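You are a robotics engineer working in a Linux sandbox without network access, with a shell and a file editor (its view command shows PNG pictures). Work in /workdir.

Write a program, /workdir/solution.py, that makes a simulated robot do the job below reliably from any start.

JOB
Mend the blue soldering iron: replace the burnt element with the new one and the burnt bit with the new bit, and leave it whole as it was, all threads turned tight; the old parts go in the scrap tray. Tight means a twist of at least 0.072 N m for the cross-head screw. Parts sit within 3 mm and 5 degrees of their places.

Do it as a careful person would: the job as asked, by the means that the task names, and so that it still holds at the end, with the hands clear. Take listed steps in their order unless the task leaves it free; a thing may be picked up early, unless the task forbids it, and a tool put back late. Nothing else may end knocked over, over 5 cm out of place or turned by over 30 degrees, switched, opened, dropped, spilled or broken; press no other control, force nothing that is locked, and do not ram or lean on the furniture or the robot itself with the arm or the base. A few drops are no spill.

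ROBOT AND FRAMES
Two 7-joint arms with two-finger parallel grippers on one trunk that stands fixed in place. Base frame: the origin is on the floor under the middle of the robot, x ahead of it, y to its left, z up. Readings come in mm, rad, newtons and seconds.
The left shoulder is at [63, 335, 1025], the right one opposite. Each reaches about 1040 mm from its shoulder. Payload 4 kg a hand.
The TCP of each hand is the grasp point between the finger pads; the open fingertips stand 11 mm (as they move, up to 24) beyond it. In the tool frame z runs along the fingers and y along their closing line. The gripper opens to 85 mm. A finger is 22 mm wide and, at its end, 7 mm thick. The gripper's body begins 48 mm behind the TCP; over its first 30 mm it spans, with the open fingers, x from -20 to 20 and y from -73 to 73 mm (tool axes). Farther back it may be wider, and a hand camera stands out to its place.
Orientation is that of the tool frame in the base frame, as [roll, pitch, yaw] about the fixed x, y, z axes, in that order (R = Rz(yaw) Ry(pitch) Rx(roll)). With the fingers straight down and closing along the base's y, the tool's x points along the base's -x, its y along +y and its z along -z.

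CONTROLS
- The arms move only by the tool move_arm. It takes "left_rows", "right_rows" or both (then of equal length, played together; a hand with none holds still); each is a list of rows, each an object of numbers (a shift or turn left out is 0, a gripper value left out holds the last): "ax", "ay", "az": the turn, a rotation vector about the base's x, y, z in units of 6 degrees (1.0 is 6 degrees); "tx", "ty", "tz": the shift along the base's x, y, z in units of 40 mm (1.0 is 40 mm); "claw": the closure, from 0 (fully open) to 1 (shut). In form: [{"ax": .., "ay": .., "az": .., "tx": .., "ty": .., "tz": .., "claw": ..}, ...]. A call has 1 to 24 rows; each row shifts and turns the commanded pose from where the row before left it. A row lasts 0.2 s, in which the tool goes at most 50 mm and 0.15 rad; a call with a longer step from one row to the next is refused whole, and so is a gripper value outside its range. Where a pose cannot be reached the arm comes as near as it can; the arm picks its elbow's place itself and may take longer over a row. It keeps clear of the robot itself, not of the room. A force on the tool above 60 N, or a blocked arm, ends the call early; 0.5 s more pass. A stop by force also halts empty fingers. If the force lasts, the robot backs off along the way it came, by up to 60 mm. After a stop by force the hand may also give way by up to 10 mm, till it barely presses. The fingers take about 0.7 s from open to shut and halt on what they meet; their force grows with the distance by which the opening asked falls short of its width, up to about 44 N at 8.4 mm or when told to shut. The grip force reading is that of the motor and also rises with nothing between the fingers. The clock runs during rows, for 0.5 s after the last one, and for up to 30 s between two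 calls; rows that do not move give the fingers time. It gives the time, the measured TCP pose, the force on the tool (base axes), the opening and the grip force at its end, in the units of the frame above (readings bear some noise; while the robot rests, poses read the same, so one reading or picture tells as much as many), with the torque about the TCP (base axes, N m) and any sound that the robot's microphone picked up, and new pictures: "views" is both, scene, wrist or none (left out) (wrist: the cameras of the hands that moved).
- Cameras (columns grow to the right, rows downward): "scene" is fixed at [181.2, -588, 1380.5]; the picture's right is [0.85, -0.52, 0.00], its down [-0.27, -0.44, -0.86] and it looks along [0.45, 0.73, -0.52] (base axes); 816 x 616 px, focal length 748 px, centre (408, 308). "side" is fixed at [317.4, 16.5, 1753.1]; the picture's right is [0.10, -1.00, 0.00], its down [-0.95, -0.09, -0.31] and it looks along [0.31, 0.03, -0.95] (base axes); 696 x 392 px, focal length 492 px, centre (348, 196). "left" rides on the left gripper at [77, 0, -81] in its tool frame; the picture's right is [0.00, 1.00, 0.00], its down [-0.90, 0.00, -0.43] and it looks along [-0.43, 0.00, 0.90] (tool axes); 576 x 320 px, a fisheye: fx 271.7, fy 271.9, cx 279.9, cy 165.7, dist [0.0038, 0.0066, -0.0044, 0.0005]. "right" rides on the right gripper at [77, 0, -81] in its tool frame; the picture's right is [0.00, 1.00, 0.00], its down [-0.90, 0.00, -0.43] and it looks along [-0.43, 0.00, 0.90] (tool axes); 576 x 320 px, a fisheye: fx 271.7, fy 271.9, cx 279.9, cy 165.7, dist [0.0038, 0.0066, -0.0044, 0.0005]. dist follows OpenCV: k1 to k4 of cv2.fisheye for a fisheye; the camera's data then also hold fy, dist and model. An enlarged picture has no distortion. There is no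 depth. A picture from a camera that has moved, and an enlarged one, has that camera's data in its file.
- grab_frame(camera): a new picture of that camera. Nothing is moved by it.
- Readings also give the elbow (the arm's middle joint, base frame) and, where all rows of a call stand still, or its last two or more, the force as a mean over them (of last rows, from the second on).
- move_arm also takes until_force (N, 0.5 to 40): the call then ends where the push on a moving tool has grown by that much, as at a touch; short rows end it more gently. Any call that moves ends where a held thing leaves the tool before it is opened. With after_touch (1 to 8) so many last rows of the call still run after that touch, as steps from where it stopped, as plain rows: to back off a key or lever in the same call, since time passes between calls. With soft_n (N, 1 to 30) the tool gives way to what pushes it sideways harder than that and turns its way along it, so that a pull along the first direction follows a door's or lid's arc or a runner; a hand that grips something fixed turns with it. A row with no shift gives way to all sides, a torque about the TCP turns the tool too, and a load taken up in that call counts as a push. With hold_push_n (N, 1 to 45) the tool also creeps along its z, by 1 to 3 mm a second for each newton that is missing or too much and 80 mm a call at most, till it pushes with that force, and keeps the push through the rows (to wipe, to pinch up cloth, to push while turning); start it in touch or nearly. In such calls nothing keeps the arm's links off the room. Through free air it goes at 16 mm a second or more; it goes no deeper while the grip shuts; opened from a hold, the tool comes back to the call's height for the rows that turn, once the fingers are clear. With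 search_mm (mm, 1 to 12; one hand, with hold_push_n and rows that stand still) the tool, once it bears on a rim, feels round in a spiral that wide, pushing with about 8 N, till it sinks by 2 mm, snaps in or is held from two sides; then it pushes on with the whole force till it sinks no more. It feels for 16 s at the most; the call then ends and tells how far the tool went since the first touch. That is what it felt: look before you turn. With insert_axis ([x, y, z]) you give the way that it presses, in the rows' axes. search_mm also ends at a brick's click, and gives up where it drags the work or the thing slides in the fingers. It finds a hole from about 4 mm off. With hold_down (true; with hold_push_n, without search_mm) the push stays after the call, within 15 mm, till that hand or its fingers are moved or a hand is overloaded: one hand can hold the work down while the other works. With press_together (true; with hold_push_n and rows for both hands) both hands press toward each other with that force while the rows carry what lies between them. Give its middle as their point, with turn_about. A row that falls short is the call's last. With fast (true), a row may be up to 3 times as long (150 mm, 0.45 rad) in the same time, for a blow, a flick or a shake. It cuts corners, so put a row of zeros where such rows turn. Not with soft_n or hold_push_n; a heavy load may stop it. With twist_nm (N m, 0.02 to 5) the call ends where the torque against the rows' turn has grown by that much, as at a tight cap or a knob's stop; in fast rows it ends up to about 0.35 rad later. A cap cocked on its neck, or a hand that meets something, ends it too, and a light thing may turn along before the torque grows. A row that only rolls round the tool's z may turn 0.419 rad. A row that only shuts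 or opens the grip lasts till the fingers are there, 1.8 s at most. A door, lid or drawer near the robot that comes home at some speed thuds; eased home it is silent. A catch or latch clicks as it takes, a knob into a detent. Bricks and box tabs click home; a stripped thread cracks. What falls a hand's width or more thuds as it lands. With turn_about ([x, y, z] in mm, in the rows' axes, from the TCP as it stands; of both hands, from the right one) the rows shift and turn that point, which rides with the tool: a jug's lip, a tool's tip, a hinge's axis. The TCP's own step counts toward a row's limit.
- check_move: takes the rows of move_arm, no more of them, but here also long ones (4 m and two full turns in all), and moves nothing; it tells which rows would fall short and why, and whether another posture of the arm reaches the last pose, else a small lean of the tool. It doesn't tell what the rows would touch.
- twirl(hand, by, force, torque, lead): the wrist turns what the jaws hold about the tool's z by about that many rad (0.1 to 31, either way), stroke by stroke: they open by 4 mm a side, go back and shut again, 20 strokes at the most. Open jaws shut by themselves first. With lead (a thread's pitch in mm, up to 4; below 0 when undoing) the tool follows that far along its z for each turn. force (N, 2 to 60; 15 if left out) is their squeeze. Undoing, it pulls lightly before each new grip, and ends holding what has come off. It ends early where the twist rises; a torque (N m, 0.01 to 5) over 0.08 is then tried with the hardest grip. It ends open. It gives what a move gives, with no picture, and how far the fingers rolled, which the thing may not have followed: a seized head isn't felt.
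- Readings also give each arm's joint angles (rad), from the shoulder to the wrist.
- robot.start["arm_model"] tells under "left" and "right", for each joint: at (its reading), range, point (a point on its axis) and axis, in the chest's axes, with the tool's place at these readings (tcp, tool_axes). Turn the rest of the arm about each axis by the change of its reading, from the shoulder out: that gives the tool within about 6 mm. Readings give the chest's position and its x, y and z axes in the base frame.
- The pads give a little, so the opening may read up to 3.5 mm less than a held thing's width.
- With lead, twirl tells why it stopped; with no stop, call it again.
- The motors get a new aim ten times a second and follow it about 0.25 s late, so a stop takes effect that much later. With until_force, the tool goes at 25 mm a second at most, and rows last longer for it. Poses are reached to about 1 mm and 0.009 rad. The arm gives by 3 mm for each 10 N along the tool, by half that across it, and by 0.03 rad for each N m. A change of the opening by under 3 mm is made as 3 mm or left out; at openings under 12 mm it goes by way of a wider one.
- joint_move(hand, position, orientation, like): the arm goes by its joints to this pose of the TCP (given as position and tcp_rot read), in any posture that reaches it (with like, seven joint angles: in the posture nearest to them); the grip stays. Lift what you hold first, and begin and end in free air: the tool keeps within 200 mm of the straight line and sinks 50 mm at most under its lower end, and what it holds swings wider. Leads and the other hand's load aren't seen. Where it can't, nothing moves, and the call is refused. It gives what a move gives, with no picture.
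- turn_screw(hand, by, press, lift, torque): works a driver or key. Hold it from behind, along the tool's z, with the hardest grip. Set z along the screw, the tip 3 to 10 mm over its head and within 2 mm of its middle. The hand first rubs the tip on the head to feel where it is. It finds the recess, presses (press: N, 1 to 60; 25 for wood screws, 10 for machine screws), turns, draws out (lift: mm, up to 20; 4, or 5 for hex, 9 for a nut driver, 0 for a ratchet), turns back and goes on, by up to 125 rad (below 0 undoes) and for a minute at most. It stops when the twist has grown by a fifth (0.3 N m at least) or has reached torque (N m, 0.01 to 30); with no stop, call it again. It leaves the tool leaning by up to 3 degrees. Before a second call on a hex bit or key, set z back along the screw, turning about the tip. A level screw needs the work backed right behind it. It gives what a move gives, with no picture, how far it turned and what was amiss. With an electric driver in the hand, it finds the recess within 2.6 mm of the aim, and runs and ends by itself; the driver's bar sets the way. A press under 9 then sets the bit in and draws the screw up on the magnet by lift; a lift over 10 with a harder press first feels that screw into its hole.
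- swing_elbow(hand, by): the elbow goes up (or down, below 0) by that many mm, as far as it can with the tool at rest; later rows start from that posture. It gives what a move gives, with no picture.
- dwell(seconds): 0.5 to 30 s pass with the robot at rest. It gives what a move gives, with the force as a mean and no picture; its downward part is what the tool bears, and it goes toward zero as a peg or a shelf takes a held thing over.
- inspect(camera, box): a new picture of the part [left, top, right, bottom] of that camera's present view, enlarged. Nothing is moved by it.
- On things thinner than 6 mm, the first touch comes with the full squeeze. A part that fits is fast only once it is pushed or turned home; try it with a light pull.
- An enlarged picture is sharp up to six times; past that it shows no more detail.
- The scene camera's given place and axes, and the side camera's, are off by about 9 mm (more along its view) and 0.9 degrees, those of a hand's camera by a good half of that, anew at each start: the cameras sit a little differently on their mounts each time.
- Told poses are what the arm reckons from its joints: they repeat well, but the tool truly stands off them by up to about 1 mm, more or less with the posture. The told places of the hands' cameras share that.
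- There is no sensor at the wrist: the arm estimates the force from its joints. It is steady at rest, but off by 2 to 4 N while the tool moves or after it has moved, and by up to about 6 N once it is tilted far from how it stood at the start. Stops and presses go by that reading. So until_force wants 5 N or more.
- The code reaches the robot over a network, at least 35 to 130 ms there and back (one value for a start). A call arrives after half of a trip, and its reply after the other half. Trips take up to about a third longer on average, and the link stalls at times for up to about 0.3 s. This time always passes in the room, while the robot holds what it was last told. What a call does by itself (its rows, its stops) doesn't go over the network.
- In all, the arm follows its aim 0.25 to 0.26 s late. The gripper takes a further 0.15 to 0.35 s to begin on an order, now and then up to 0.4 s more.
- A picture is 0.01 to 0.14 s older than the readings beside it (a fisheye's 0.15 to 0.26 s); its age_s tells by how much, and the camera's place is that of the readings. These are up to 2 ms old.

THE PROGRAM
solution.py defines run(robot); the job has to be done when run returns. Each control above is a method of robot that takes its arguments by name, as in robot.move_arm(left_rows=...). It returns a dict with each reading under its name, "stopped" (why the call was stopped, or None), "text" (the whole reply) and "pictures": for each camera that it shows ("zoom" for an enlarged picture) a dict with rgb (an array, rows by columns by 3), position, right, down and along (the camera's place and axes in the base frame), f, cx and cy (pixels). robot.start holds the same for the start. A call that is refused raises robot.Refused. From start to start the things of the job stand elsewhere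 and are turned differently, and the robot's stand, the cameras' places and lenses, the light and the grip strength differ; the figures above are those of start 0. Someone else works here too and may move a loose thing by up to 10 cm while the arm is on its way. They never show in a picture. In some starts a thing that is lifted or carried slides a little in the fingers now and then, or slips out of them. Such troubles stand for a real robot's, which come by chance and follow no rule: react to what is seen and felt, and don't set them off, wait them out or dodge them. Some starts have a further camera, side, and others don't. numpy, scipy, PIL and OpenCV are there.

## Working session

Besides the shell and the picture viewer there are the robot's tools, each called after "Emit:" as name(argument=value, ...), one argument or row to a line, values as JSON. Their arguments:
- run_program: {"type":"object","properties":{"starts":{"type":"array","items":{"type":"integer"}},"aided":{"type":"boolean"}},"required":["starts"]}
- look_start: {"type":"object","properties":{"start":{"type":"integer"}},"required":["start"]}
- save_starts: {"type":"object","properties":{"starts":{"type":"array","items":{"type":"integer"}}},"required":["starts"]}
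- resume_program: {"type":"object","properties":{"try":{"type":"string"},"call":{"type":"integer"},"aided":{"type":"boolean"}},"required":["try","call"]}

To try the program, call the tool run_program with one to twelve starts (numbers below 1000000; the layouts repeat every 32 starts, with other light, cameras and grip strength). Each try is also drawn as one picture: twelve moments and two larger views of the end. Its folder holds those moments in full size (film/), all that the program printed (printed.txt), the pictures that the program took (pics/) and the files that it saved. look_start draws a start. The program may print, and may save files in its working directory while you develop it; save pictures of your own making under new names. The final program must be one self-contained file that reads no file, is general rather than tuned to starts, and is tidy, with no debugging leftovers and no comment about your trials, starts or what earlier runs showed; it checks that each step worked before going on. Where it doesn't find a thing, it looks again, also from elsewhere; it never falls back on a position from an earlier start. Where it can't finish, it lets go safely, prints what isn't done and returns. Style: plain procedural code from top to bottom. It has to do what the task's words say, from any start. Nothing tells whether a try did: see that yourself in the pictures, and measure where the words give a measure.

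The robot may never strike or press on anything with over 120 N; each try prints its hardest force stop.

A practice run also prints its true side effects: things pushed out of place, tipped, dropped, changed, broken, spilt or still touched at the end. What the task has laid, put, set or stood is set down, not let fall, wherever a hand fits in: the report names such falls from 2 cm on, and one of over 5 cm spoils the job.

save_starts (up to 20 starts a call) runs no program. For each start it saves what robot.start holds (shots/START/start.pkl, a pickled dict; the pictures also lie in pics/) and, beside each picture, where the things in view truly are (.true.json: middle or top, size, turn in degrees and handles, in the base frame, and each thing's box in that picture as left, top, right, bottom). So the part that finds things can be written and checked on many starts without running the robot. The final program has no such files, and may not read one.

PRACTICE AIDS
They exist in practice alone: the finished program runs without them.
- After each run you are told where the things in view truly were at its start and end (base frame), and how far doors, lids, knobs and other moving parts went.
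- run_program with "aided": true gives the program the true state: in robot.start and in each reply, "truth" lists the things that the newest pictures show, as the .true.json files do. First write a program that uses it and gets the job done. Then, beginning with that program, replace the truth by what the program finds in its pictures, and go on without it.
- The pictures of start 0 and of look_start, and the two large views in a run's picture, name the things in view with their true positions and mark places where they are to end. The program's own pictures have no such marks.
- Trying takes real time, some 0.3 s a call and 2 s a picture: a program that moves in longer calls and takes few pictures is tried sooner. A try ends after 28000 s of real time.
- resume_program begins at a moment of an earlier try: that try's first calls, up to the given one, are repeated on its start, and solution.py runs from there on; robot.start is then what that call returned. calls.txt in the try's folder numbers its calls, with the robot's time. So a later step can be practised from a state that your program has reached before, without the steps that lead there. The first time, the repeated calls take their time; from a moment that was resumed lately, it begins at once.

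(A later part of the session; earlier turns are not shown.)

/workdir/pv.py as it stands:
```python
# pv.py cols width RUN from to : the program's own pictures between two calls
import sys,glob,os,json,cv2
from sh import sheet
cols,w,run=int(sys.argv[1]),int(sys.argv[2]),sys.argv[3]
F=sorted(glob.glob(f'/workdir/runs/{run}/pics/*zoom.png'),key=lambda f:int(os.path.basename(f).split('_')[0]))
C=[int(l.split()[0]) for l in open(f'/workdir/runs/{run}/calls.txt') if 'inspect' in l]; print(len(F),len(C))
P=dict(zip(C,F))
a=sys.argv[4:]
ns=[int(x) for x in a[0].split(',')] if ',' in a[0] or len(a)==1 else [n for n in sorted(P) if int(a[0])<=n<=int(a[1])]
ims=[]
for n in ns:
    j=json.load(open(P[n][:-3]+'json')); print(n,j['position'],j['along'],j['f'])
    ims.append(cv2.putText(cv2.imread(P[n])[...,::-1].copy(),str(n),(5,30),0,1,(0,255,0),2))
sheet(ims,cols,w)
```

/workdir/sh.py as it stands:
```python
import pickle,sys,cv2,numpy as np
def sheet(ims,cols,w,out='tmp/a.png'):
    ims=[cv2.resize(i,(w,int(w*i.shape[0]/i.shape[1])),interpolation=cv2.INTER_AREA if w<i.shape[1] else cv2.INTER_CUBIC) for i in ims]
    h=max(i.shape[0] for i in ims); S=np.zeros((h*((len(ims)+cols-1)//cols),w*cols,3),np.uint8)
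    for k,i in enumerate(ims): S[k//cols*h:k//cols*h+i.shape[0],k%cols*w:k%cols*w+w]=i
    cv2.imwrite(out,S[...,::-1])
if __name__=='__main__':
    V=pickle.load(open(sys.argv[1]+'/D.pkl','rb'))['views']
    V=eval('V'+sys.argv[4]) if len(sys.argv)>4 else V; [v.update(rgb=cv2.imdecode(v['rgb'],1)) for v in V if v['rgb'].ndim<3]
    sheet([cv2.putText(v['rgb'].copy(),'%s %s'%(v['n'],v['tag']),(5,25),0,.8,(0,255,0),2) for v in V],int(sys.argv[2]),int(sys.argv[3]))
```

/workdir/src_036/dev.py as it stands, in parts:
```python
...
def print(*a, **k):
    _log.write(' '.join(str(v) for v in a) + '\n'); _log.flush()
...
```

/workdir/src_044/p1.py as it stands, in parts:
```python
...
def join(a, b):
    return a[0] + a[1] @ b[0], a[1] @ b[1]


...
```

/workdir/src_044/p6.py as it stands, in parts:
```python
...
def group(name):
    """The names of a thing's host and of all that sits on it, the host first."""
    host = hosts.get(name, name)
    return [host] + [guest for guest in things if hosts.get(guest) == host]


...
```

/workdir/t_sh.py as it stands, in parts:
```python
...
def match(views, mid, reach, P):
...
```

View /workdir/tmp/a.png

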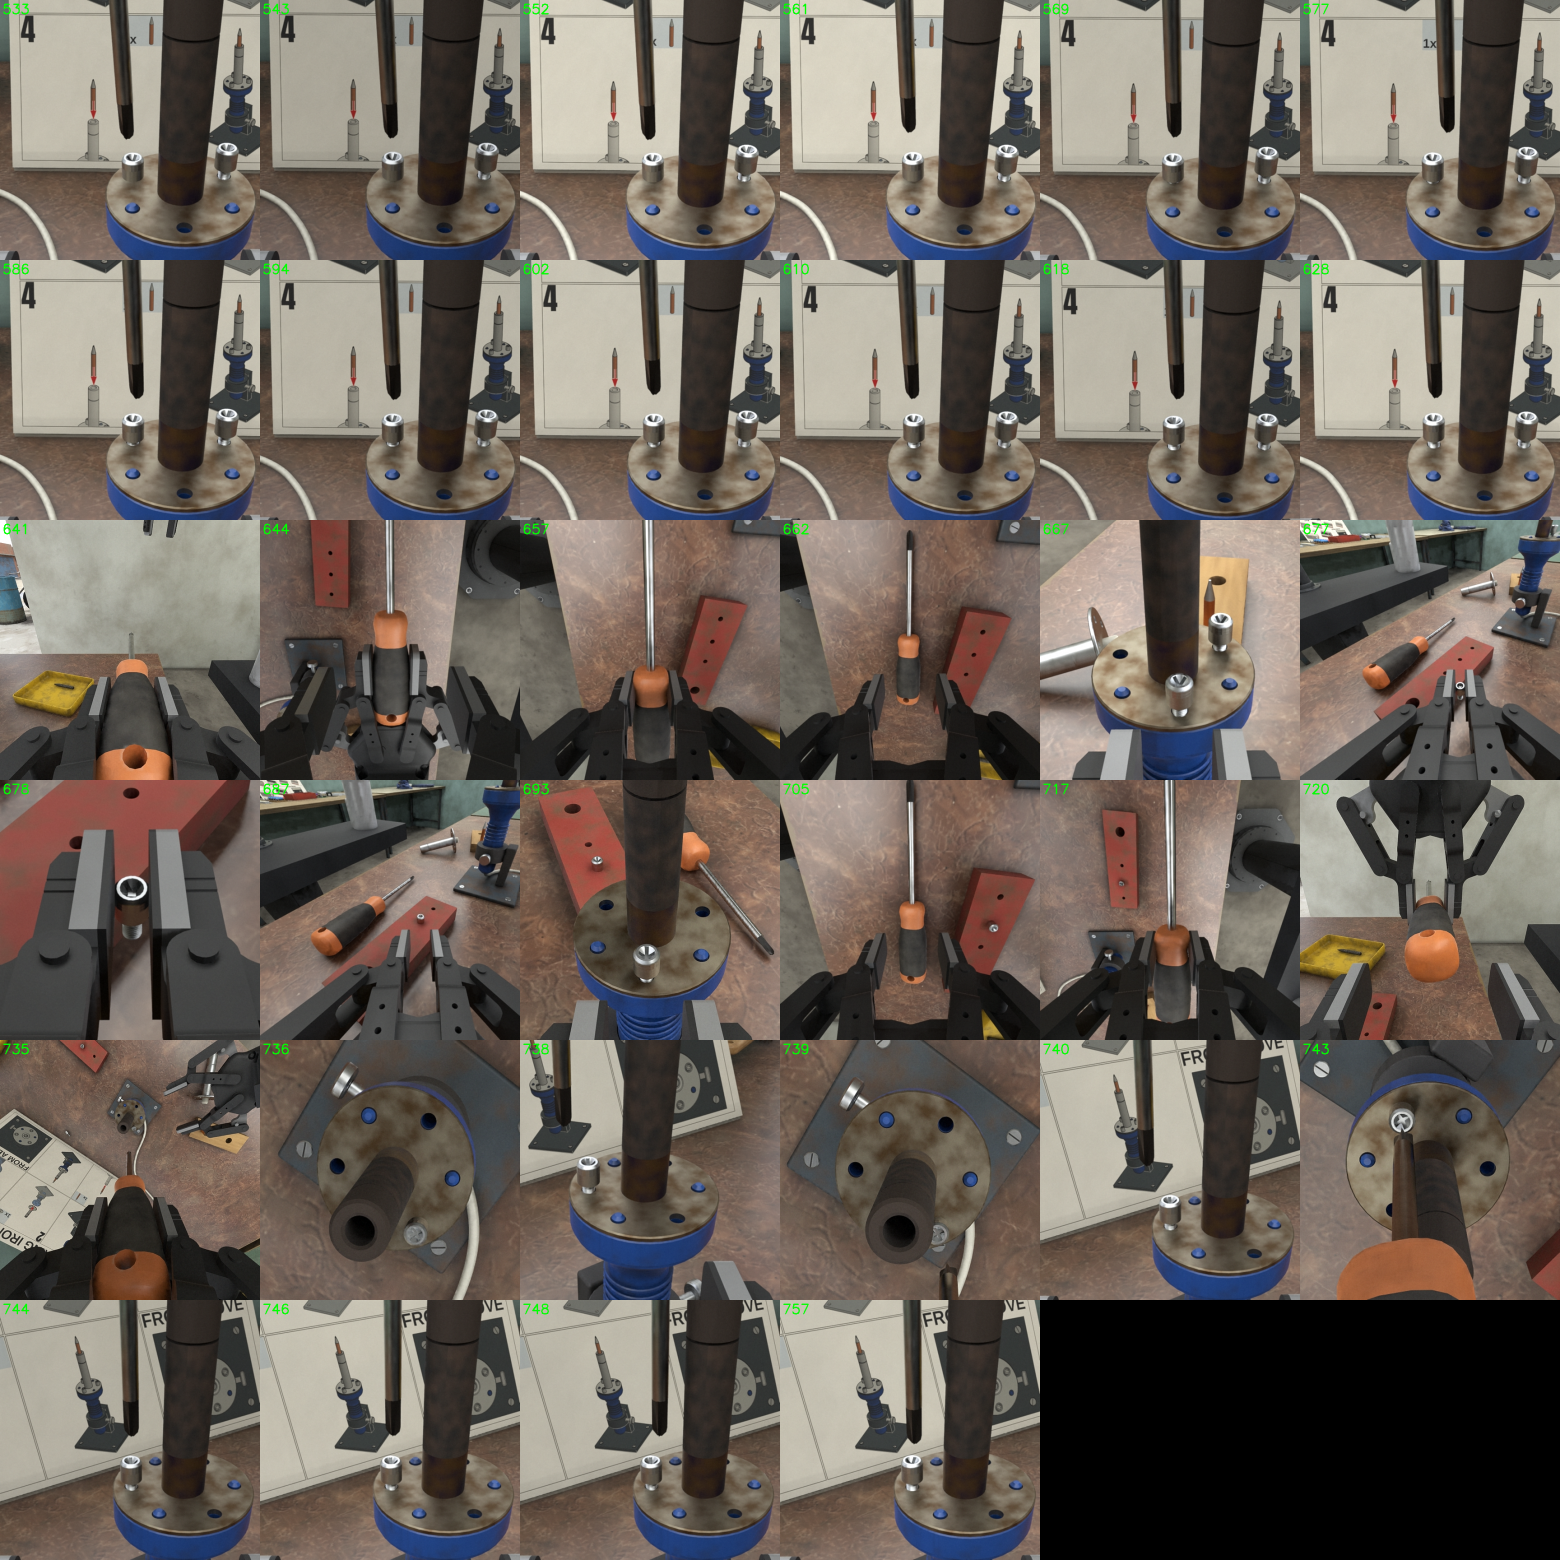

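```bash
cd /workdir && python3 pv.py 6 260 044_start1008 155 425 | cut -c1-60 | tr '\n' ';'; sed -n 215,262p runs/044_start1008/calls.txt | tr '\n' ';'
```

```text
278 278;162 [580.5, -33.2, 999.4] [-0.1367, 0.7812, -0.6091] 1073.4;170 [580.5, -33.2, 999.4] [-0.1367, 0.7812, -0.6091] 1072.5;178 [580.5, -33.2, 999.4] [-0.1367, 0.7812, -0.6091] 1072.5;187 [580.5, -33.2, 999.4] [-0.1366, 0.7812, -0.6091] 1072.5;195 [580.5, -33.3, 999.4] [-0.1365, 0.7812, -0.6091] 1062.2;204 [580.5, -33.3, 999.3] [-0.1367, 0.7812, -0.609] 1061.2;213 [580.5, -33.3, 999.3] [-0.1367, 0.7812, -0.6091] 1060.3;222 [580.5, -33.3, 999.3] [-0.1367, 0.7812, -0.6091] 1060.3;230 [580.6, -33.4, 999.3] [-0.1366, 0.7812, -0.6091] 1058.5;231 [580.5, -33.4, 999.3] [-0.1366, 0.7812, -0.6091] 1058.5;232 [580.5, -33.3, 999.3] [-0.1366, 0.7812, -0.6091] 1058.5;248 [450.8, 67.0, 1036.9] [-0.0005, -0.8869, -0.462] 373.3;252 [450.6, -148.5, 1119.8] [-0.0046, 0.5011, -0.8654] 559.5;263 [457.6, 35.6, 946.7] [0.0345, -0.5021, -0.8641] 373.3;268 [456.3, 42.2, 933.5] [0.0369, -0.4959, -0.8676] 371.7;278 [424.7, 118.8, 1018.6] [0.7498, 0.0071, -0.6616] 1265.9;280 [410.4, 118.4, 1052.1] [0.7493, 0.0073, -0.6622] 1493.3;282 [395.6, 118.6, 1086.7] [0.7497, 0.0076, -0.6617] 1688.5;291 [468.8, 310.6, 963.9] [0.2053, -0.4509, -0.8686] 371.9;297 [608.4, 73.2, 1054.5] [-0.0033, 0.0065, -1.0] 2148.7;303 [671.3, 181.7, 946.4] [-0.0797, -0.4855, -0.8705] 2148.7;312 [720.6, 17.7, 1001.1] [-0.0056, 0.0015, -1.0] 2148.7;320 [590.5, -1.6, 947.9] [0.491, 0.0021, -0.8711] 2148.7;325 [455.9, 38.9, 901.4] [0.0308, -0.4955, -0.8681] 372.5;339 [449.5, -136.5, 1049.6] [0.0036, 0.4636, -0.886] 373.3;343 [451.3, 139.7, 1045.7] [-0.0006, -0.858, -0.5136] 510.8;358 [525.2, 63.2, 1234.6] [0.303, 0.253, -0.9188] 373.4;359 [525.1, 63.0, 1234.6] [0.3032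, 0.2532, -0.9187] 2086.0;361 [431.7, 101.0, 999.6] [0.7931, 0.0017, -0.609] 1059.4;362 [552.2, 41.4, 1154.0] [0.2057, 0.359, -0.9103] 1618.7;363 [431.7, 101.0, 999.6] [0.7931, 0.0016, -0.609] 1065.9;366 [608.1, 167.9, 1144.7] [-0.157, -0.4189, -0.8944] 1454.0;367 [431.7, 101.0, 999.6] [0.7931, 0.0017, -0.609] 1075.3;369 [431.8, 101.0, 999.6] [0.7931, 0.0016, -0.609] 1075.3;371 [431.8, 101.0, 999.6] [0.7931, 0.0016, -0.609] 1075.3;380 [450.9, 66.5, 1037.9] [-0.0012, -0.8858, -0.4641] 373.2;383 [451.2, -128.0, 1132.4] [0.0017, 0.3963, -0.9182] 558.9;392 [449.7, -136.0, 1050.0] [-0.0013, 0.4605, -0.8876] 373.3;395 [450.3, 139.2, 1046.4] [-0.0024, -0.8587, -0.5124] 508.4;411 [525.6, 61.4, 1234.7] [0.3035, 0.2521, -0.9189] 373.3;412 [525.5, 61.3, 1234.8] [0.3038, 0.2522, -0.9188] 2089.6;414 [431.1, 101.4, 998.3] [0.7947, -0.0042, -0.607] 1066.8;415 [553.6, 39.6, 1153.8] [0.21, 0.3589, -0.9095] 1618.7;416 [431.1, 101.4, 998.3] [0.7947, -0.0043, -0.607] 1075.3;419 [606.9, 171.3, 1146.1] [-0.1557, -0.4169, -0.8955] 1486.;420 [431.0, 101.4, 998.3] [0.7947, -0.0042, -0.607] 1075.3;422 [431.1, 101.4, 998.2] [0.7947, -0.0043, -0.607] 1075.3;424 [431.1, 101.2, 998.3] [0.7947, -0.0043, -0.607] 1075.3;215 439.1 s move_arm;216 439.9 s move_arm;217 441.0 s move_arm;218 446.4 s move_arm;219 447.1 s move_arm;220 447.9 s move_arm;221 453.2 s move_arm;222 453.6 s inspect;223 454.7 s move_arm;224 455.5 s move_arm;225 456.6 s move_arm;226 462.8 s move_arm;227 463.5 s move_arm;228 464.5 s move_arm;229 469.8 s move_arm;230 470.2 s inspect;231 471.0 s inspect;232 471.8 s inspect;233 474.8 s move_arm;234 475.9 s joint_move;235 479.3 s joint_move;236 482.5 s joint_move;237 485.7 s joint_move;238 486.5 s move_arm;239 489.0 s joint_move;240 490.8 s joint_move;241 492.5 s joint_move;242 495.5 s joint_move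;243 497.5 s joint_move;244 499.4 s joint_move;245 501.7 s joint_move;246 503.8 s joint_move;247 505.3 s joint_move;248 505.7 s inspect;249 508.9 s joint_move;250 511.9 s joint_move;251 514.9 s joint_move;252 515.3 s inspect;253 519.0 s move_arm;254 520.5 s move_arm;255 521.7 s move_arm;256 522.8 s move_arm;257 525.5 s joint_move;258 528.2 s joint_move;259 530.7 s joint_move;260 533.3 s joint_move;261 535.8 s joint_move;262 538.3 s joint_move;
```

View /workdir/tmp/a.png

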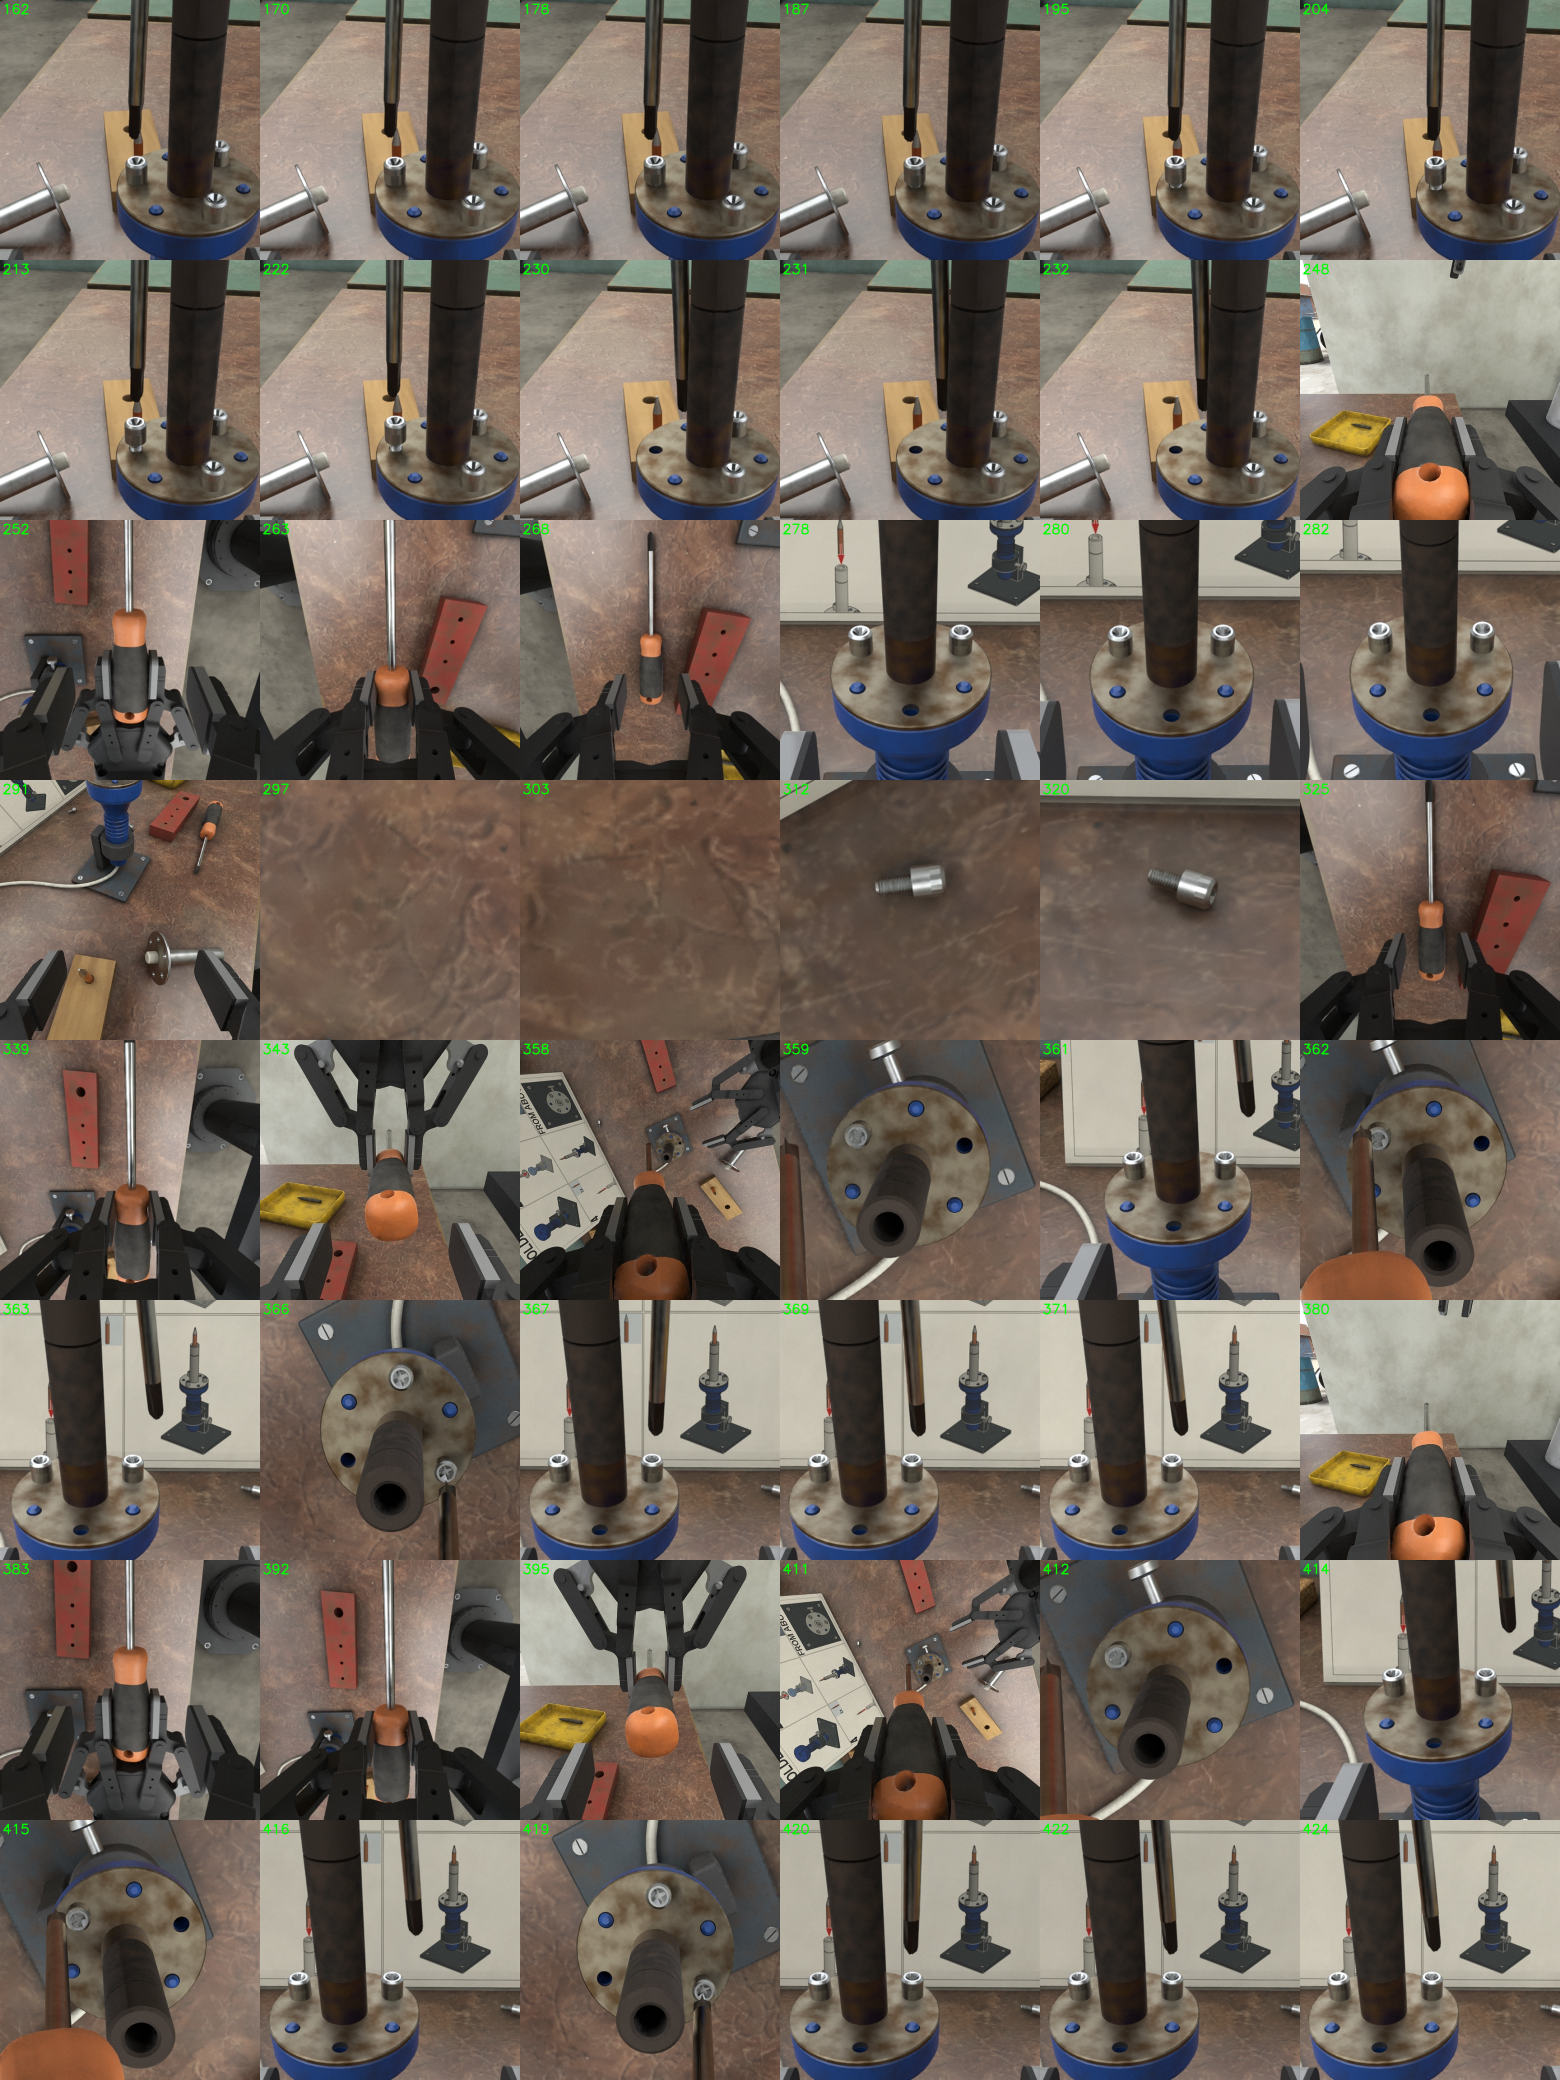

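```bash
cd /workdir; ls runs | tr '\n' ' '; echo; cat src/dev.py | head -120; cat lg.sh
```

```text
002_start1 004_start0 005_start0 006_start0 007_start0 008_start0 009_start0 010_start1 010_start17 010_start20 010_start27 010_start5 010_start8 011_start0 012_start0 013_start0 014_start0 015_start0 016_start0 017_start0 017_start1 017_start2 017_start3 018_start0 019_start0 020_start0 020_start1 020_start20 020_start7 021_start0 021_start1 021_start2 021_start3 022_start0 022_start1 022_start2 022_start3 023_start0 023_start1 023_start2 023_start3 024_start2 025_start0 025_start1 025_start3 025_start5 026_start3 027_start0 027_start1 027_start3 027_start5 028_start0 028_start1 028_start2 028_start5 029_start0 029_start17 029_start27 029_start6 030_start11 030_start30 030_start38 030_start48 031_start21 031_start28 031_start4 031_start9 032_start13 032_start18 032_start26 032_start7 033_start13 033_start18 033_start26 033_start7 034_start16 034_start27 034_start3 034_start5 035_start1001 035_start1002 035_start1003 035_start1004 037_start1002 037_start2 038_start2 039_start2 040_start2 041_start2 042_start2 043_start2 044_start1005 044_start1006 044_start1007 044_start1008 


# ================= development only
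import pickle
np.set_printoptions(precision=2, suppress=True, linewidth=200)
TRUE = {}
LOG = []
MOVES = []
_call = call
def call(name, **args):
    if time.time() > state.get('until', 1e18): state['until'] = 1e18; raise TimeUp()
    r = _call(name, **args)
    state['calls'] = state.get('calls', 0) + 1
    seen = {}
    for t in r.get('truth') or []:
        seen.setdefault(t['name'], []).append(t)
    TRUE.update(seen)
    if 'left_position' in r and name != 'inspect': MOVES.append((state['calls'], name, r['time_s'], {k: r[k] for k in r if k.startswith(('left_', 'right_'))}))
    if r.get('stopped'): print('   STOP', state['calls'], name, r['stopped'].replace('the force on the tool changed by as much as was asked','TOUCH').split('; the commanded')[0][:130])
    extra = [l for l in r['text'].split('\n') if not l.startswith(('left_', 'right_', 'chest', 'time_s', 'stopped', 'truth', 'left joints', 'right joints', 'stops so far')) and l.strip()]
    if extra and name not in ('inspect', 'grab_frame'): print('   TEXT', name, [e[:200] for e in extra])
    return r
_snap = snap
def snap(hand, box):
    before = state['now']['time_s']
    v = _snap(hand, box)
    if state['now']['time_s'] == before and not state.get('warned'): print('INSPECT HAS NO READINGS'); state['warned'] = 1
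    v['n'] = state['calls']; v['tag'] = state.get('tag'); v['true'] = {k: list(t) for k, t in TRUE.items()}
    v['things'] = dict(things); v['hosts'] = dict(hosts); v['held'] = dict(held)
    LOG.append(dict(v, rgb=cv2.imencode('.jpg', v['rgb'], [cv2.IMWRITE_JPEG_QUALITY, 97, cv2.IMWRITE_JPEG_SAMPLING_FACTOR, cv2.IMWRITE_JPEG_SAMPLING_FACTOR_444])[1]))
    return v
def say(tag, h):
    print(tag, 'c', state['calls'], 't', state['now']['time_s'], h, pose(h)[0], 'F', reading(h, 'wrist_force'), 'M', reading(h, 'moment'), 'w', width(h), 'q', reading(h, 'joint angles'))
def dump():
    keys = ('hand', 'tool', 'opening', 'f', 'centre', 'rgb', 'n', 'tag', 'true', 'things', 'held', 'posture', 'box', 'hosts')
    pickle.dump(dict(views=[{k: v[k] for k in keys} for v in LOG], true=TRUE, moves=MOVES, hosts=hosts, stations=[v['n'] for v in stations], searches=SEARCHES, revisits=REVISITS, state={k: v for k, v in state.items() if k not in ('robot', 'now', 'first views')},
                     now={k: v for k, v in state['now'].items() if k != 'pictures'}, things=things, held=held), open('D.pkl', 'wb'))
_log = open('log.txt', 'w')
def print(*a, **k):
    _log.write(' '.join(str(v) for v in a) + '\n'); _log.flush()
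def nearest(name, xy):
    return min(TRUE[name], key=lambda t: np.hypot(*(np.array(t['centre'][:2]) - xy[:2])))
def _fmt(x):
    if isinstance(x, tuple) and len(x) == 2 and isinstance(x[1], np.ndarray) and x[1].shape == (3, 3):
        return '<%s z%s>' % (np.round(x[0], 1), np.round(x[1][:, 2], 3))
    if isinstance(x, np.ndarray) and x.ndim == 2: return ''
    if isinstance(x, dict): return 'view%s' % x.get('n') if 'rgb' in x else str(x)
    if isinstance(x, (list, tuple)): return '(' + ','.join(_fmt(v) for v in x[:4]) + (',..)' if len(x) > 4 else ')')
    if isinstance(x, (float, np.floating)): return '%.2f' % x
    return str(x)
_depth = [0]
def trace(name, after=None, args=True, pre=False):
    f = globals()[name]
    def g(*a, **k):
        if pre: print(' ' * _depth[0] + '>' + name, _fmt(a) if args else '', 'c', state.get('calls'), 't', state['now']['time_s'])
        _depth[0] += 1
        try: r = f(*a, **k)
        finally: _depth[0] -= 1
        if not pre or r is not None or after: print(' ' * _depth[0] + name, _fmt(a) if args and not pre else '', '->', _fmt(r), after(r, *a, **k) if after else '')
        return r
    globals()[name] = g
FITS = []
_refine = refine
def refine(views, parts, spread):
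    r = _refine(views, parts, spread)
    if not state.get('searching') and parts[0][0] != 'pad':
        FITS.append(([v['n'] for v in views], [v['tool'] for v in views], parts, tuple(spread), r, dict(things), {h: (n, join(pose(h), g)) for h, (n, g) in held.items()}))
        print(' ' * _depth[0] + 'fit#%d' % (len(FITS) - 1), 'v', [v['n'] for v in views], [k for k, _ in parts[:2]], 'q %.2f' % r[1], 'd', (r[0][0] - parts[0][1][0]) @ parts[0][1][1], np.degrees(turn_between(parts[0][1][1], r[0][1])) @ parts[0][1][1])
    return r
_search = search
def search(*a):
    state['searching'] = True
    r = _search(*a)
    state['searching'] = False
    clue = a[4]['n'] if len(a) > 4 and a[4] else None
    SEARCHES.append(([v['n'] for v in a[0]], a[1], a[2], a[3], clue, r, dict(things), dict(hosts), state.get('tag')))
    print(' ' * _depth[0] + 'search#%d' % (len(SEARCHES) - 1), a[1][0][0], [v['n'] for v in a[0]][:3], np.round(a[2]), np.round(a[3]), clue, _fmt(r))
    return r
SEARCHES, REVISITS = [], []
_changes = changes
def changes(before, view):
    r = _changes(before, view); REVISITS.append((before['n'], view['n']))
    print(' ' * _depth[0] + 'revisit', before['n'], view['n'], int(r.sum()))
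    return r
class TimeUp(Exception): pass
_rate = rate_routes
_begin = begin_route
def begin_route(hand, routes, opening, skip=(), extra=0, near=None, limit=12):
    c, p = _rate(hand, routes, opening, skip, near); b = int(np.argmin(c + extra))
    if c[b] > 2.5: print(' ' * _depth[0] + 'route', hand, b, 'cost %.1f' % c[b], routes[b][0][0], p[b])
    globals()['rate_routes'] = lambda *a: (c, p)
    try: return _begin(hand, routes, opening, skip, extra, None, limit)
    finally: globals()['rate_routes'] = _rate
TN = {'old bit': 'burnt bit', 'old element': 'burnt element', 'driver': 'cross screwdriver'}
def truth(name, p):
    n = 'cross-head screw' if 'screw' in name else TN.get(name, name)
    if n not in TRUE: return ''
    t = nearest(n, p); return 'TRUE %s %s tilt %s yaw %s' % (t['centre'], t.get('foot_top_z'), t.get('tilt'), t.get('yaw'))
def hf(h): return join(pose(h), held[h][1]) if h in held else None
for n in ('take', 'lay_in_the_open', 'set_in_the_open', 'deliver', 'pass_driver', 'drive', 'hunt'): trace(n, pre=True, args=n != 'deliver')
trace('choose_grip', args=False)
trace('grip_and_lift', args=False, after=lambda r, h, *a: 'w %s F %s' % (width(h), reading(h, 'wrist_force')))
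trace('lower_into', args=False, after=lambda r, h, g, d: 'foot-goal %s F %s %s' % (hf(h)[0] - g[0], reading(h, 'wrist_force'), truth(held[h][0], g[0])))
trace('stroke', args=False, after=lambda r, n, *a, **k: 't %s %s' % (state['now']['time_s'], truth(n, things[n][0])))
_spin = spin_driver
def spin_driver(axis, degrees, rise=0, **how):
    r = _spin(axis, degrees, rise, **how)
    if rise: print('  spun', 'tip-head', (place(pose('left'), driver_tip()) - place(things[state['screw']], (0, 0, 19))), 'F', reading('left', 'wrist_force'), 'M', reading('left', 'moment'))
    return r
_drive = drive
def drive(name, way):
    state['screw'] = name
    return _drive(name, way)
_js = joint_step
def joint_step(hand, angles):
    r = _js(hand, angles)
    if not r: print('  JOINT STEP FAILED', hand, reading(hand, 'joint angles'), angles)
    if r and hand in held and np.linalg.norm(pose(hand)[0] - state['lifted']) > 50: force_drop(hand, 'way')
    return r
trace('take_stations', args=False, after=lambda r, *a: 'lean %.1f' % np.degrees(np.arccos(-r[2, 2])))
#!/bin/bash
# lg.sh RUN FROMSTEP [TOSTEP] : compact log
awk -v a="=== step $2 " -v b="=== step ${3:-99} " 'index($0,a){p=1} index($0,b){p=0} p' /workdir/runs/$1/log.txt | grep -v "stops so far\|^ *fit#.*\('driver'\]\|\['screw'\]\)\|~~~\|\^^^\|^  File\|^    [a-z]*.*(.*)$\|^Traceback\|^$\|~^" | sed 's/  */ /g' | cut -c1-${W:-170}
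```

```bash
cd /workdir && grep -l "" runs/*/log.txt | wc -l; grep -H "Trouble\|force above\|60 N" runs/*/log.txt | cut -c1-230 | tail -70
```

```text
56
runs/031_start9/log.txt:Trouble in scrapping the burnt bit the left hand finds no way to get there
runs/031_start9/log.txt:Trouble in scrapping the burnt element the iron is not seen
runs/031_start9/log.txt:Trouble in scrapping the burnt element the iron is not seen
runs/031_start9/log.txt:Trouble in fitting the new element the left hand finds no way to get there
runs/031_start9/log.txt:Trouble in fitting the new element the left hand finds no way to get there
runs/031_start9/log.txt:Trouble in putting in the third screw the left hand finds no way to get there
runs/031_start9/log.txt:Trouble in putting in the third screw the left hand finds no way to get there
runs/031_start9/log.txt:Trouble in putting in the second screw the left hand finds no way to get there
runs/031_start9/log.txt:Trouble in putting in the second screw the left hand finds no way to get there
runs/031_start9/log.txt:Trouble in putting in the first screw the left hand finds no way to get there
runs/031_start9/log.txt:Trouble in putting in the first screw the left hand finds no way to get there
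runs/031_start9/log.txt:Trouble in fitting the new bit the left hand finds no way to get there
runs/031_start9/log.txt:Trouble in fitting the new bit the right hand finds no way to get there
runs/032_start13/log.txt:Trouble in scrapping the burnt element the old element could not be taken
runs/032_start13/log.txt:Trouble in fitting the new element the left hand finds no way to get there
runs/032_start13/log.txt:Trouble in fitting the new element the left hand finds no way to get there
runs/032_start13/log.txt:Trouble in putting in the third screw the third screw could not be taken
runs/032_start13/log.txt:Trouble in putting in the third screw the third screw could not be taken
runs/032_start13/log.txt:Trouble in putting in the second screw the second screw could not be taken
runs/032_start13/log.txt:Trouble in putting in the second screw the second screw could not be taken
runs/032_start13/log.txt:Trouble in putting in the first screw the first screw could not be taken
runs/032_start13/log.txt:Trouble in putting in the first screw the first screw could not be taken
runs/032_start13/log.txt:   STOP 3107 joint_move stopped (right hand): the force on the tool passed its limit at 60 N (the readings are from after the stop)
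runs/032_start13/log.txt:Trouble in fitting the new bit the new bit does not stay on the iron
runs/032_start13/log.txt:Trouble in fitting the new bit the new bit does not stay on the iron
runs/032_start18/log.txt:Trouble in scrapping the burnt element the old element was not found again
runs/032_start18/log.txt:Trouble in scrapping the burnt element the old element was not found again
runs/032_start18/log.txt:Trouble in putting in the second screw the second screw could not be taken
runs/032_start18/log.txt:Trouble in putting in the second screw the second screw could not be taken
runs/032_start18/log.txt:Trouble in putting in the first screw the left hand finds no way to get there
runs/032_start18/log.txt:    except (Failed, robot.Refused) as trouble: print('Trouble in', title, trouble); clear_hands()
runs/032_start26/log.txt:Trouble in scrapping the burnt element the right hand finds no way to get there
runs/032_start26/log.txt:Trouble in scrapping the burnt element the right hand finds no way to get there
runs/032_start26/log.txt:Trouble in fitting the new element the right hand finds no way to get there
runs/032_start26/log.txt:Trouble in fitting the new element the right hand finds no way to get there
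runs/032_start26/log.txt:Trouble in putting in the third screw the third screw could not be taken
runs/032_start26/log.txt:Trouble in putting in the third screw the third screw could not be taken
runs/032_start26/log.txt:Trouble in putting in the second screw the second screw could not be taken
runs/032_start26/log.txt:Trouble in putting in the second screw the second screw could not be taken
runs/032_start26/log.txt:Trouble in putting in the first screw the first screw could not be taken
runs/032_start26/log.txt:Trouble in putting in the first screw the first screw could not be taken
runs/032_start26/log.txt:Trouble in fitting the new bit the new bit could not be taken
runs/032_start26/log.txt:Trouble in fitting the new bit the new bit could not be taken
runs/032_start7/log.txt:Trouble in scrapping the burnt bit the old bit does not stay on the tray
runs/032_start7/log.txt:Trouble in scrapping the burnt bit the old bit does not stay on the tray
runs/032_start7/log.txt:Trouble in putting in the first screw the left hand finds no way to get there
runs/032_start7/log.txt:    except (Failed, robot.Refused) as trouble: print('Trouble in', title, trouble); clear_hands()
runs/033_start13/log.txt:Trouble in undoing the screws: the second screw or the driver's tip is not seen
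runs/033_start13/log.txt:Trouble in undoing the screws: the second screw or the driver's tip is not seen
runs/033_start13/log.txt:Trouble in undoing the screws: the second screw or the driver's tip is not seen
runs/033_start13/log.txt:Trouble in undoing the screws: the second screw or the driver's tip is not seen
runs/033_start18/log.txt:Trouble in putting in the second screw: the right hand finds no way to get there
runs/033_start18/log.txt:Trouble in putting in the second screw: the left hand finds no way to get there
runs/033_start18/log.txt:Trouble in putting in the second screw: the left hand finds no way to get there
runs/033_start18/log.txt:Trouble in putting in the second screw: the right hand finds no way to get there
runs/033_start26/log.txt:Trouble in putting in the third screw: the right hand finds no way to get there
runs/033_start26/log.txt:Trouble in putting in the third screw: the right hand finds no way to get there
runs/033_start26/log.txt:Trouble in putting in the third screw: the left hand finds no way to get there
runs/033_start26/log.txt:Trouble in putting in the third screw: the right hand finds no way to get there
runs/033_start26/log.txt:Trouble in putting in the first screw: the left hand finds no way to get there
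runs/033_start26/log.txt:Trouble in putting in the first screw: the right hand finds no way to get there
runs/033_start26/log.txt:Trouble in putting in the first screw: the left hand finds no way to get there
runs/033_start26/log.txt:Trouble in putting in the first screw: the left hand finds no way to get there
runs/034_start16/log.txt:Trouble in undoing the screws: the driver was not found again
runs/034_start16/log.txt:Trouble in undoing the screws: the driver was not found again
runs/034_start27/log.txt:Trouble in fitting the new bit: the left hand finds no way to get there
runs/034_start27/log.txt:Trouble in fitting the new bit: the left hand finds no way to get there
runs/034_start27/log.txt:Trouble in fitting the new bit: the left hand finds no way to get there
runs/034_start27/log.txt:Trouble in fitting the new bit: the left hand finds no way to get there
runs/034_start5/log.txt:Trouble in tightening the screws: the first screw or the driver's tip is not seen
```

```bash
cd /workdir && cat > t_last.py <<'EOF'
import glob,re,sys
for f in sorted(glob.glob('runs/0[23]*/log.txt')):
    L=open(f).read().split('\n'); cur=None; out=[]
    for l in L:
        m=re.match(r'\s*>drive \((\w+) screw,(-?1)\)',l)
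        if m: cur=[m.group(1),m.group(2),[]]; out.append(cur); continue
        if re.match(r'\s*drive ',l) or '=== ' in l: cur=None
        if cur and cur[1]=='1':
            if 'STOP' in l: cur[2].append('STOP:'+l.split('):')[-1][:28].strip())
            m=re.match(r'\s*watch .*-> (-?[\d.]+)',l)
            if m: cur[2].append(m.group(1))
    for c in out:
        if c[1]=='1' and c[2]: print(f[5:-8],c[0],' '.join(c[2][3:]))
EOF
python3 t_last.py | cut -c1-200; grep -n "watch" runs/034_start3/log.txt | head -3
```

```text
022_start2 first 0.21 0.93 1.60 2.23 2.78 3.33 3.97 4.44 4.55 5.18
023_start0 first 0.14 0.80 1.38
023_start1 first 0.33 0.91 1.45 2.09 2.60 3.34 4.01 4.47 4.69 4.62
023_start2 first 0.35 0.86 1.59 2.15 2.50 3.16 4.17 4.68 4.89 4.71
023_start2 second 0.75 1.27 1.64 2.29 2.77 3.29 3.96 4.63 4.82 4.51
023_start2 third 0.69 1.08 1.67 2.38 2.76 3.50 4.20 4.69 4.62
023_start3 first 0.34 0.92 1.59 2.17 2.71 3.36 3.90 4.54
023_start3 first 4.72 4.60
023_start3 second 0.76 1.14 1.72 2.35 2.94
025_start0 first 0.17 0.55 1.28 1.89 2.51 3.10 3.66 4.19 4.61 4.68 4.71 4.78 4.85 4.79
025_start1 first 0.31 0.92 1.57 2.07 2.65 3.22
025_start3 first 0.46 1.07 1.66 2.27 2.85 3.45 4.05 4.61 4.81 4.90
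025_start3 second 0.43 1.08 1.60 2.21 2.81 3.45 3.99 4.57 4.62 4.71
025_start5 first 0.27 0.81 1.43 1.97 2.58
025_start5 first 2.51 2.49 2.57 3.10 3.68 4.27
025_start5 first 4.49 4.67
025_start5 second 0.21 0.72 1.30 1.87 2.47 3.12 3.69 4.30 4.36 4.57
025_start5 third 0.46 1.02 1.61 2.20 2.82 3.43 3.97 4.59 4.82
027_start1 first -0.07 0.25 0.79 1.41 2.01 2.63 3.24
027_start1 first 3.31 3.70 4.30 4.56 4.67
027_start1 second 0.26 0.40 0.82
027_start1 second 
027_start1 second 
027_start1 second 
027_start3 first -0.01 0.27 0.84 1.39 1.95 2.58
027_start3 first 2.82 3.23 3.80 4.31 4.55 4.72
027_start3 second -0.08 0.36 0.90 1.42 2.05 2.66 3.25 3.90 4.51 4.67 4.81
027_start3 third 0.25 0.37 0.78 1.29 1.89 2.46 3.04 3.63 4.24 4.43 4.50
027_start5 first 0.06 0.40 0.84 1.43
027_start5 first 1.43 1.83 2.43 2.99 3.55 4.19 4.59 4.75
027_start5 first 4.76 4.72 4.77
027_start5 second 0.26 0.39 0.73 1.33 1.80 2.40 2.98
027_start5 second 3.19 3.63 4.19 4.51 4.61
027_start5 third 0.10 0.37 0.85 1.43 1.99 2.64 3.19 3.89 4.47 4.60 STOP:the held thing left the too
028_start0 first -0.21 0.13 0.62 1.20 1.76 2.27
028_start0 first 2.72 3.10 3.59 4.15 4.34 4.46 4.79
028_start0 second 0.23 0.20 0.60 1.18 1.75 2.36 2.92 3.54 4.28 4.79 4.72
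028_start0 third 0.01 0.32 0.82 1.44 2.04 2.69 3.30 3.89 4.48 4.54 4.63
028_start1 first -0.03 0.34 0.83 1.38 1.94 2.56 3.26 3.77
028_start1 first 3.88 4.31 4.63 4.68
028_start1 second 0.35 0.48 0.92 1.47 2.07 2.63
028_start1 second 2.87
028_start1 second 2.91 2.89 3.33 3.89 4.49 4.66 4.79
028_start1 third 0.29 0.37 0.89 1.44 1.96 2.69 3.24 3.83 4.49 4.60 4.73
028_start2 first -0.07 0.22 0.75 1.34 1.88 2.47 3.12 3.72 4.34
028_start2 first 4.45 4.46 4.68
028_start2 second 0.26 0.20 0.61 1.11 1.69 2.31 2.85 3.46 4.05 4.44 4.52 4.54
028_start2 third 0.00 0.39 0.85 1.46 2.07 2.66 3.25 3.86 4.45 4.79 4.80
028_start5 first -0.35 -0.06 0.44 1.01 1.61 2.23 2.84 3.31 3.86 4.29
028_start5 first 4.49 4.42 4.46
028_start5 second -0.40 0.02 0.58 1.07 1.67 2.34 2.86 3.51 4.08 4.34 4.29 4.40
028_start5 third 0.21 0.29 0.70 1.29 1.83 2.49 3.08 3.62 4.27 4.32 4.38
029_start17 first -0.00 0.40 1.09 1.50 2.70 2.80 3.40 3.79 4.50 4.59 4.70
029_start17 second 0.60 0.90 1.80 2.00 2.90 3.60 4.10 4.80 5.09
029_start17 third -0.10 0.40 1.10 1.60 2.10 2.80 3.40 4.10 4.70 4.80 5.20
029_start17 second 5.30 4.79
029_start27 first 0.10 0.59 1.10 1.70 2.80 3.10 3.50 4.30 5.10 5.10
029_start27 second 0.50 0.90 1.40 2.50 3.20 3.70 4.20 4.80 5.09
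029_start27 third 0.30 0.70 1.40 2.20 2.70 3.30 3.90 4.50 5.00 5.50
029_start6 first -0.10 0.50 1.00 1.70 2.20 2.90 3.50 4.30 4.70 5.10
029_start6 second 0.40 1.10 1.60 2.30 2.90 3.50 4.10 4.70 5.30 5.50
029_start6 third 0.31 0.70 1.30 2.00 2.50 3.10 3.80 4.40 4.90 5.20
030_start11 first 0.20 0.80 1.40 1.90 2.50 3.20 3.70 4.50 5.00 5.20 5.30
030_start11 second 0.50 0.90 1.70 2.40 2.90 3.50 4.00 4.60 5.00 5.00 5.50
030_start11 third 0.40 0.70 1.20 2.00 2.60 3.10 3.80 4.50 5.00 5.20 5.00
030_start30 first -0.00 0.80 1.20 2.00 2.70 3.10 3.60 4.40 4.90 5.60 5.10
030_start30 second 0.39 0.90 1.40 2.10 3.10 3.60 4.30 4.80 5.50 5.20 5.30
030_start30 third 0.30 0.70 1.30 1.90 2.90 3.10 3.80 4.40 5.00 5.40 5.20
030_start38 first 0.29 0.50 1.19 1.70 2.40 3.00 3.59 4.30 4.80 4.89 4.69 4.90
030_start38 second 0.09 0.80 1.30 1.99 2.59 3.19 3.79 4.29 4.89 4.79 4.79
030_start38 third 0.50 0.90 1.60 2.20 2.80 3.39 3.90 4.50 5.00 5.00 5.40
030_start48 first -0.00 0.60 1.20 1.79 2.49 3.09 3.60 4.20 4.80 5.29 5.10 4.79
030_start48 second -0.20 0.30 0.90 1.90 2.60 3.10 3.70 4.30 4.90 4.59 5.00 4.80
030_start48 third 0.20 0.60 1.20 1.80 2.50 3.10 3.70 4.30 5.00 5.30 5.30
031_start21 first -0.00 0.80 1.30 2.00 2.60 3.10 3.80 4.40 4.90 4.69 4.90
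031_start21 second 0.00 0.40 1.10 2.00 2.70 3.20 4.00 4.10 4.70 5.00 4.59
031_start21 third 0.20 0.60 1.10 1.90 2.40 3.10 3.60 4.30 4.89 4.80 4.80 4.70
031_start28 first 0.10 0.70 1.30 1.80 2.50 3.00 3.70 4.20 4.90 4.50 4.80
031_start28 second 0.20 0.90 1.10 2.00 2.60 3.20 3.80 4.20 4.90 5.20 5.30
031_start28 third 0.50 1.10 1.60 2.30 3.00 3.40 3.90 4.60 5.30 5.20 5.20
031_start4 first 0.19 0.60 1.10 1.80 2.50 3.10 3.70 4.20 4.80 5.10 5.00
031_start4 second 0.40 0.80 1.39 2.60 2.60 3.50 3.90 4.60 5.20 4.70 4.80
031_start4 third 0.30 0.80 1.30 1.90 2.60 3.50 4.10 4.60 5.10 5.60 5.30
031_start9 first 0.29 0.69 1.39 1.89 2.59 3.09 3.79 4.29 4.89 5.29 5.29
031_start9 second 0.70 1.00 1.40 2.00 3.00 3.50 4.20 4.70 5.30 5.20 5.20
031_start9 third 0.30 0.80 1.40 2.10 2.70 3.30 3.90 4.50 5.10 5.00 5.30
032_start13 first 0.19 0.69 1.39 1.99 2.69 3.29 3.89 4.30 4.99 5.29 5.30
032_start13 second 0.30 0.50 1.10 1.90 2.60 3.20 3.70 4.50 4.80 5.00 5.00
032_start13 third 0.50 1.10 1.60 2.20 3.00 3.50 4.30 4.70 5.40 5.40 5.70
032_start18 first 0.19 0.59 1.19 1.89 2.49 3.09 3.69 4.40 4.89 5.10 5.40
032_start18 second 0.30 0.80 1.39 2.00 2.70 3.20 3.89 4.40 5.00 5.20 5.10
032_start18 third 0.30 0.70 1.50 2.10 2.60 3.30 3.80 4.50 5.10 5.30 5.50
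032_start26 first 0.09 0.69 1.20 1.80 2.49 3.19 3.80 4.40 5.00 4.69 4.69
032_start26 second 0.20 0.60 1.30 2.20 2.90 3.09 3.90 4.30 5.00 4.69 5.00
032_start26 third 0.30 0.80 1.30 2.00 2.90 3.20 3.90 4.30 5.10 5.40 5.30
032_start7 first 0.20 0.90 1.40 1.90 2.79 3.29 3.80 4.40 5.10 4.70 5.10
032_start7 second 0.20 0.40 1.00 1.80 2.40 3.00 3.60 4.00 4.70 4.50 4.70 4.50
032_start7 third 0.30 0.70 1.30 1.89 2.60 3.10 3.70 4.30 4.80 5.30 5.00 4.90
033_start13 first -0.01 0.49 1.09 1.79 2.39 2.89 3.59 4.19 4.69 4.89 5.00 STOP:the held thing left the too
033_start13 first 5.00 4.99 5.10
033_start13 second 0.70 1.00 1.70 2.10 3.00 3.60 4.10 4.80 5.30 5.60 STOP:TOUCH
033_start13 second 
033_start13 second 
033_start13 second 
033_start13 second 
033_start18 first 0.19 0.69 1.29 1.89 2.49 3.09 3.59 4.29 4.79 4.89 4.59 4.79
033_start18 second 0.40 0.99 1.30 2.10 2.80 3.10 3.80 4.59 5.20 5.00 5.30
033_start18 third 0.30 0.80 1.60 2.20 2.90 3.50 4.10 4.70 5.30 5.40 5.20
033_start26 first -0.10 0.29 0.89 1.49 2.19 2.90 3.39 4.00 4.59 4.50 4.69 4.70
033_start26 second 0.30 0.80 1.30 2.30 2.70 3.30 3.70 4.30 5.10 4.90 5.09
033_start26 third 0.30 0.70 1.30 1.90 2.70 3.40 3.90 4.30 4.90 5.20 5.40
033_start7 first -0.01 0.50 1.10 1.79 2.39 3.00 3.70 4.20 4.80 5.00 5.30
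033_start7 second 0.70 0.90 1.50 2.30 2.90 3.60 4.10 4.90 5.50 5.50 5.40
033_start7 third 0.20 0.50 1.10 1.80 2.40 3.00 3.60 4.10 4.70 4.70 4.60 4.80
034_start27 first -0.01 0.40 0.99 1.70 2.39 2.89 3.59 3.99 4.79 5.09
034_start27 second 0.50 0.70 1.40 2.30 3.00 3.70 4.30 4.90 4.99 5.20
034_start27 third 0.20 0.70 1.40 2.00 3.00 3.39 3.70 4.40 5.10 5.20
034_start3 first 0.09 0.59 1.19 1.79 2.39 2.99 3.69 4.29 5.00 5.19
034_start3 second 0.20 0.80 1.30 1.80 2.90 3.30 3.80 4.40 4.80 4.80
034_start3 third 0.30 0.60 1.20 1.80 2.49 3.09 3.80 4.20 4.90 5.10
034_start5 first 0.20 0.60 1.20 2.00 2.60 3.20 3.80 4.20 4.70 5.30
034_start5 second -0.10 0.40 1.00 2.00 2.60 3.00 3.80 4.30 4.69 4.80
034_start5 third 0.30 0.70 1.20 1.90 2.60 3.20 3.80 4.40 4.70 4.80
74: watch  -> 0.19 tip [ -1.41  -1.2  161.65] grip [-1.11 -0.52  0.66]
80: watch  -> 0.19 tip [ -1.45  -1.2  162.55] grip [-0.25 -0.52  1.56]
85: watch  -> 0.09 tip [ -1.45  -0.59 162.56] grip [-0.25 -0.49  1.56]
```

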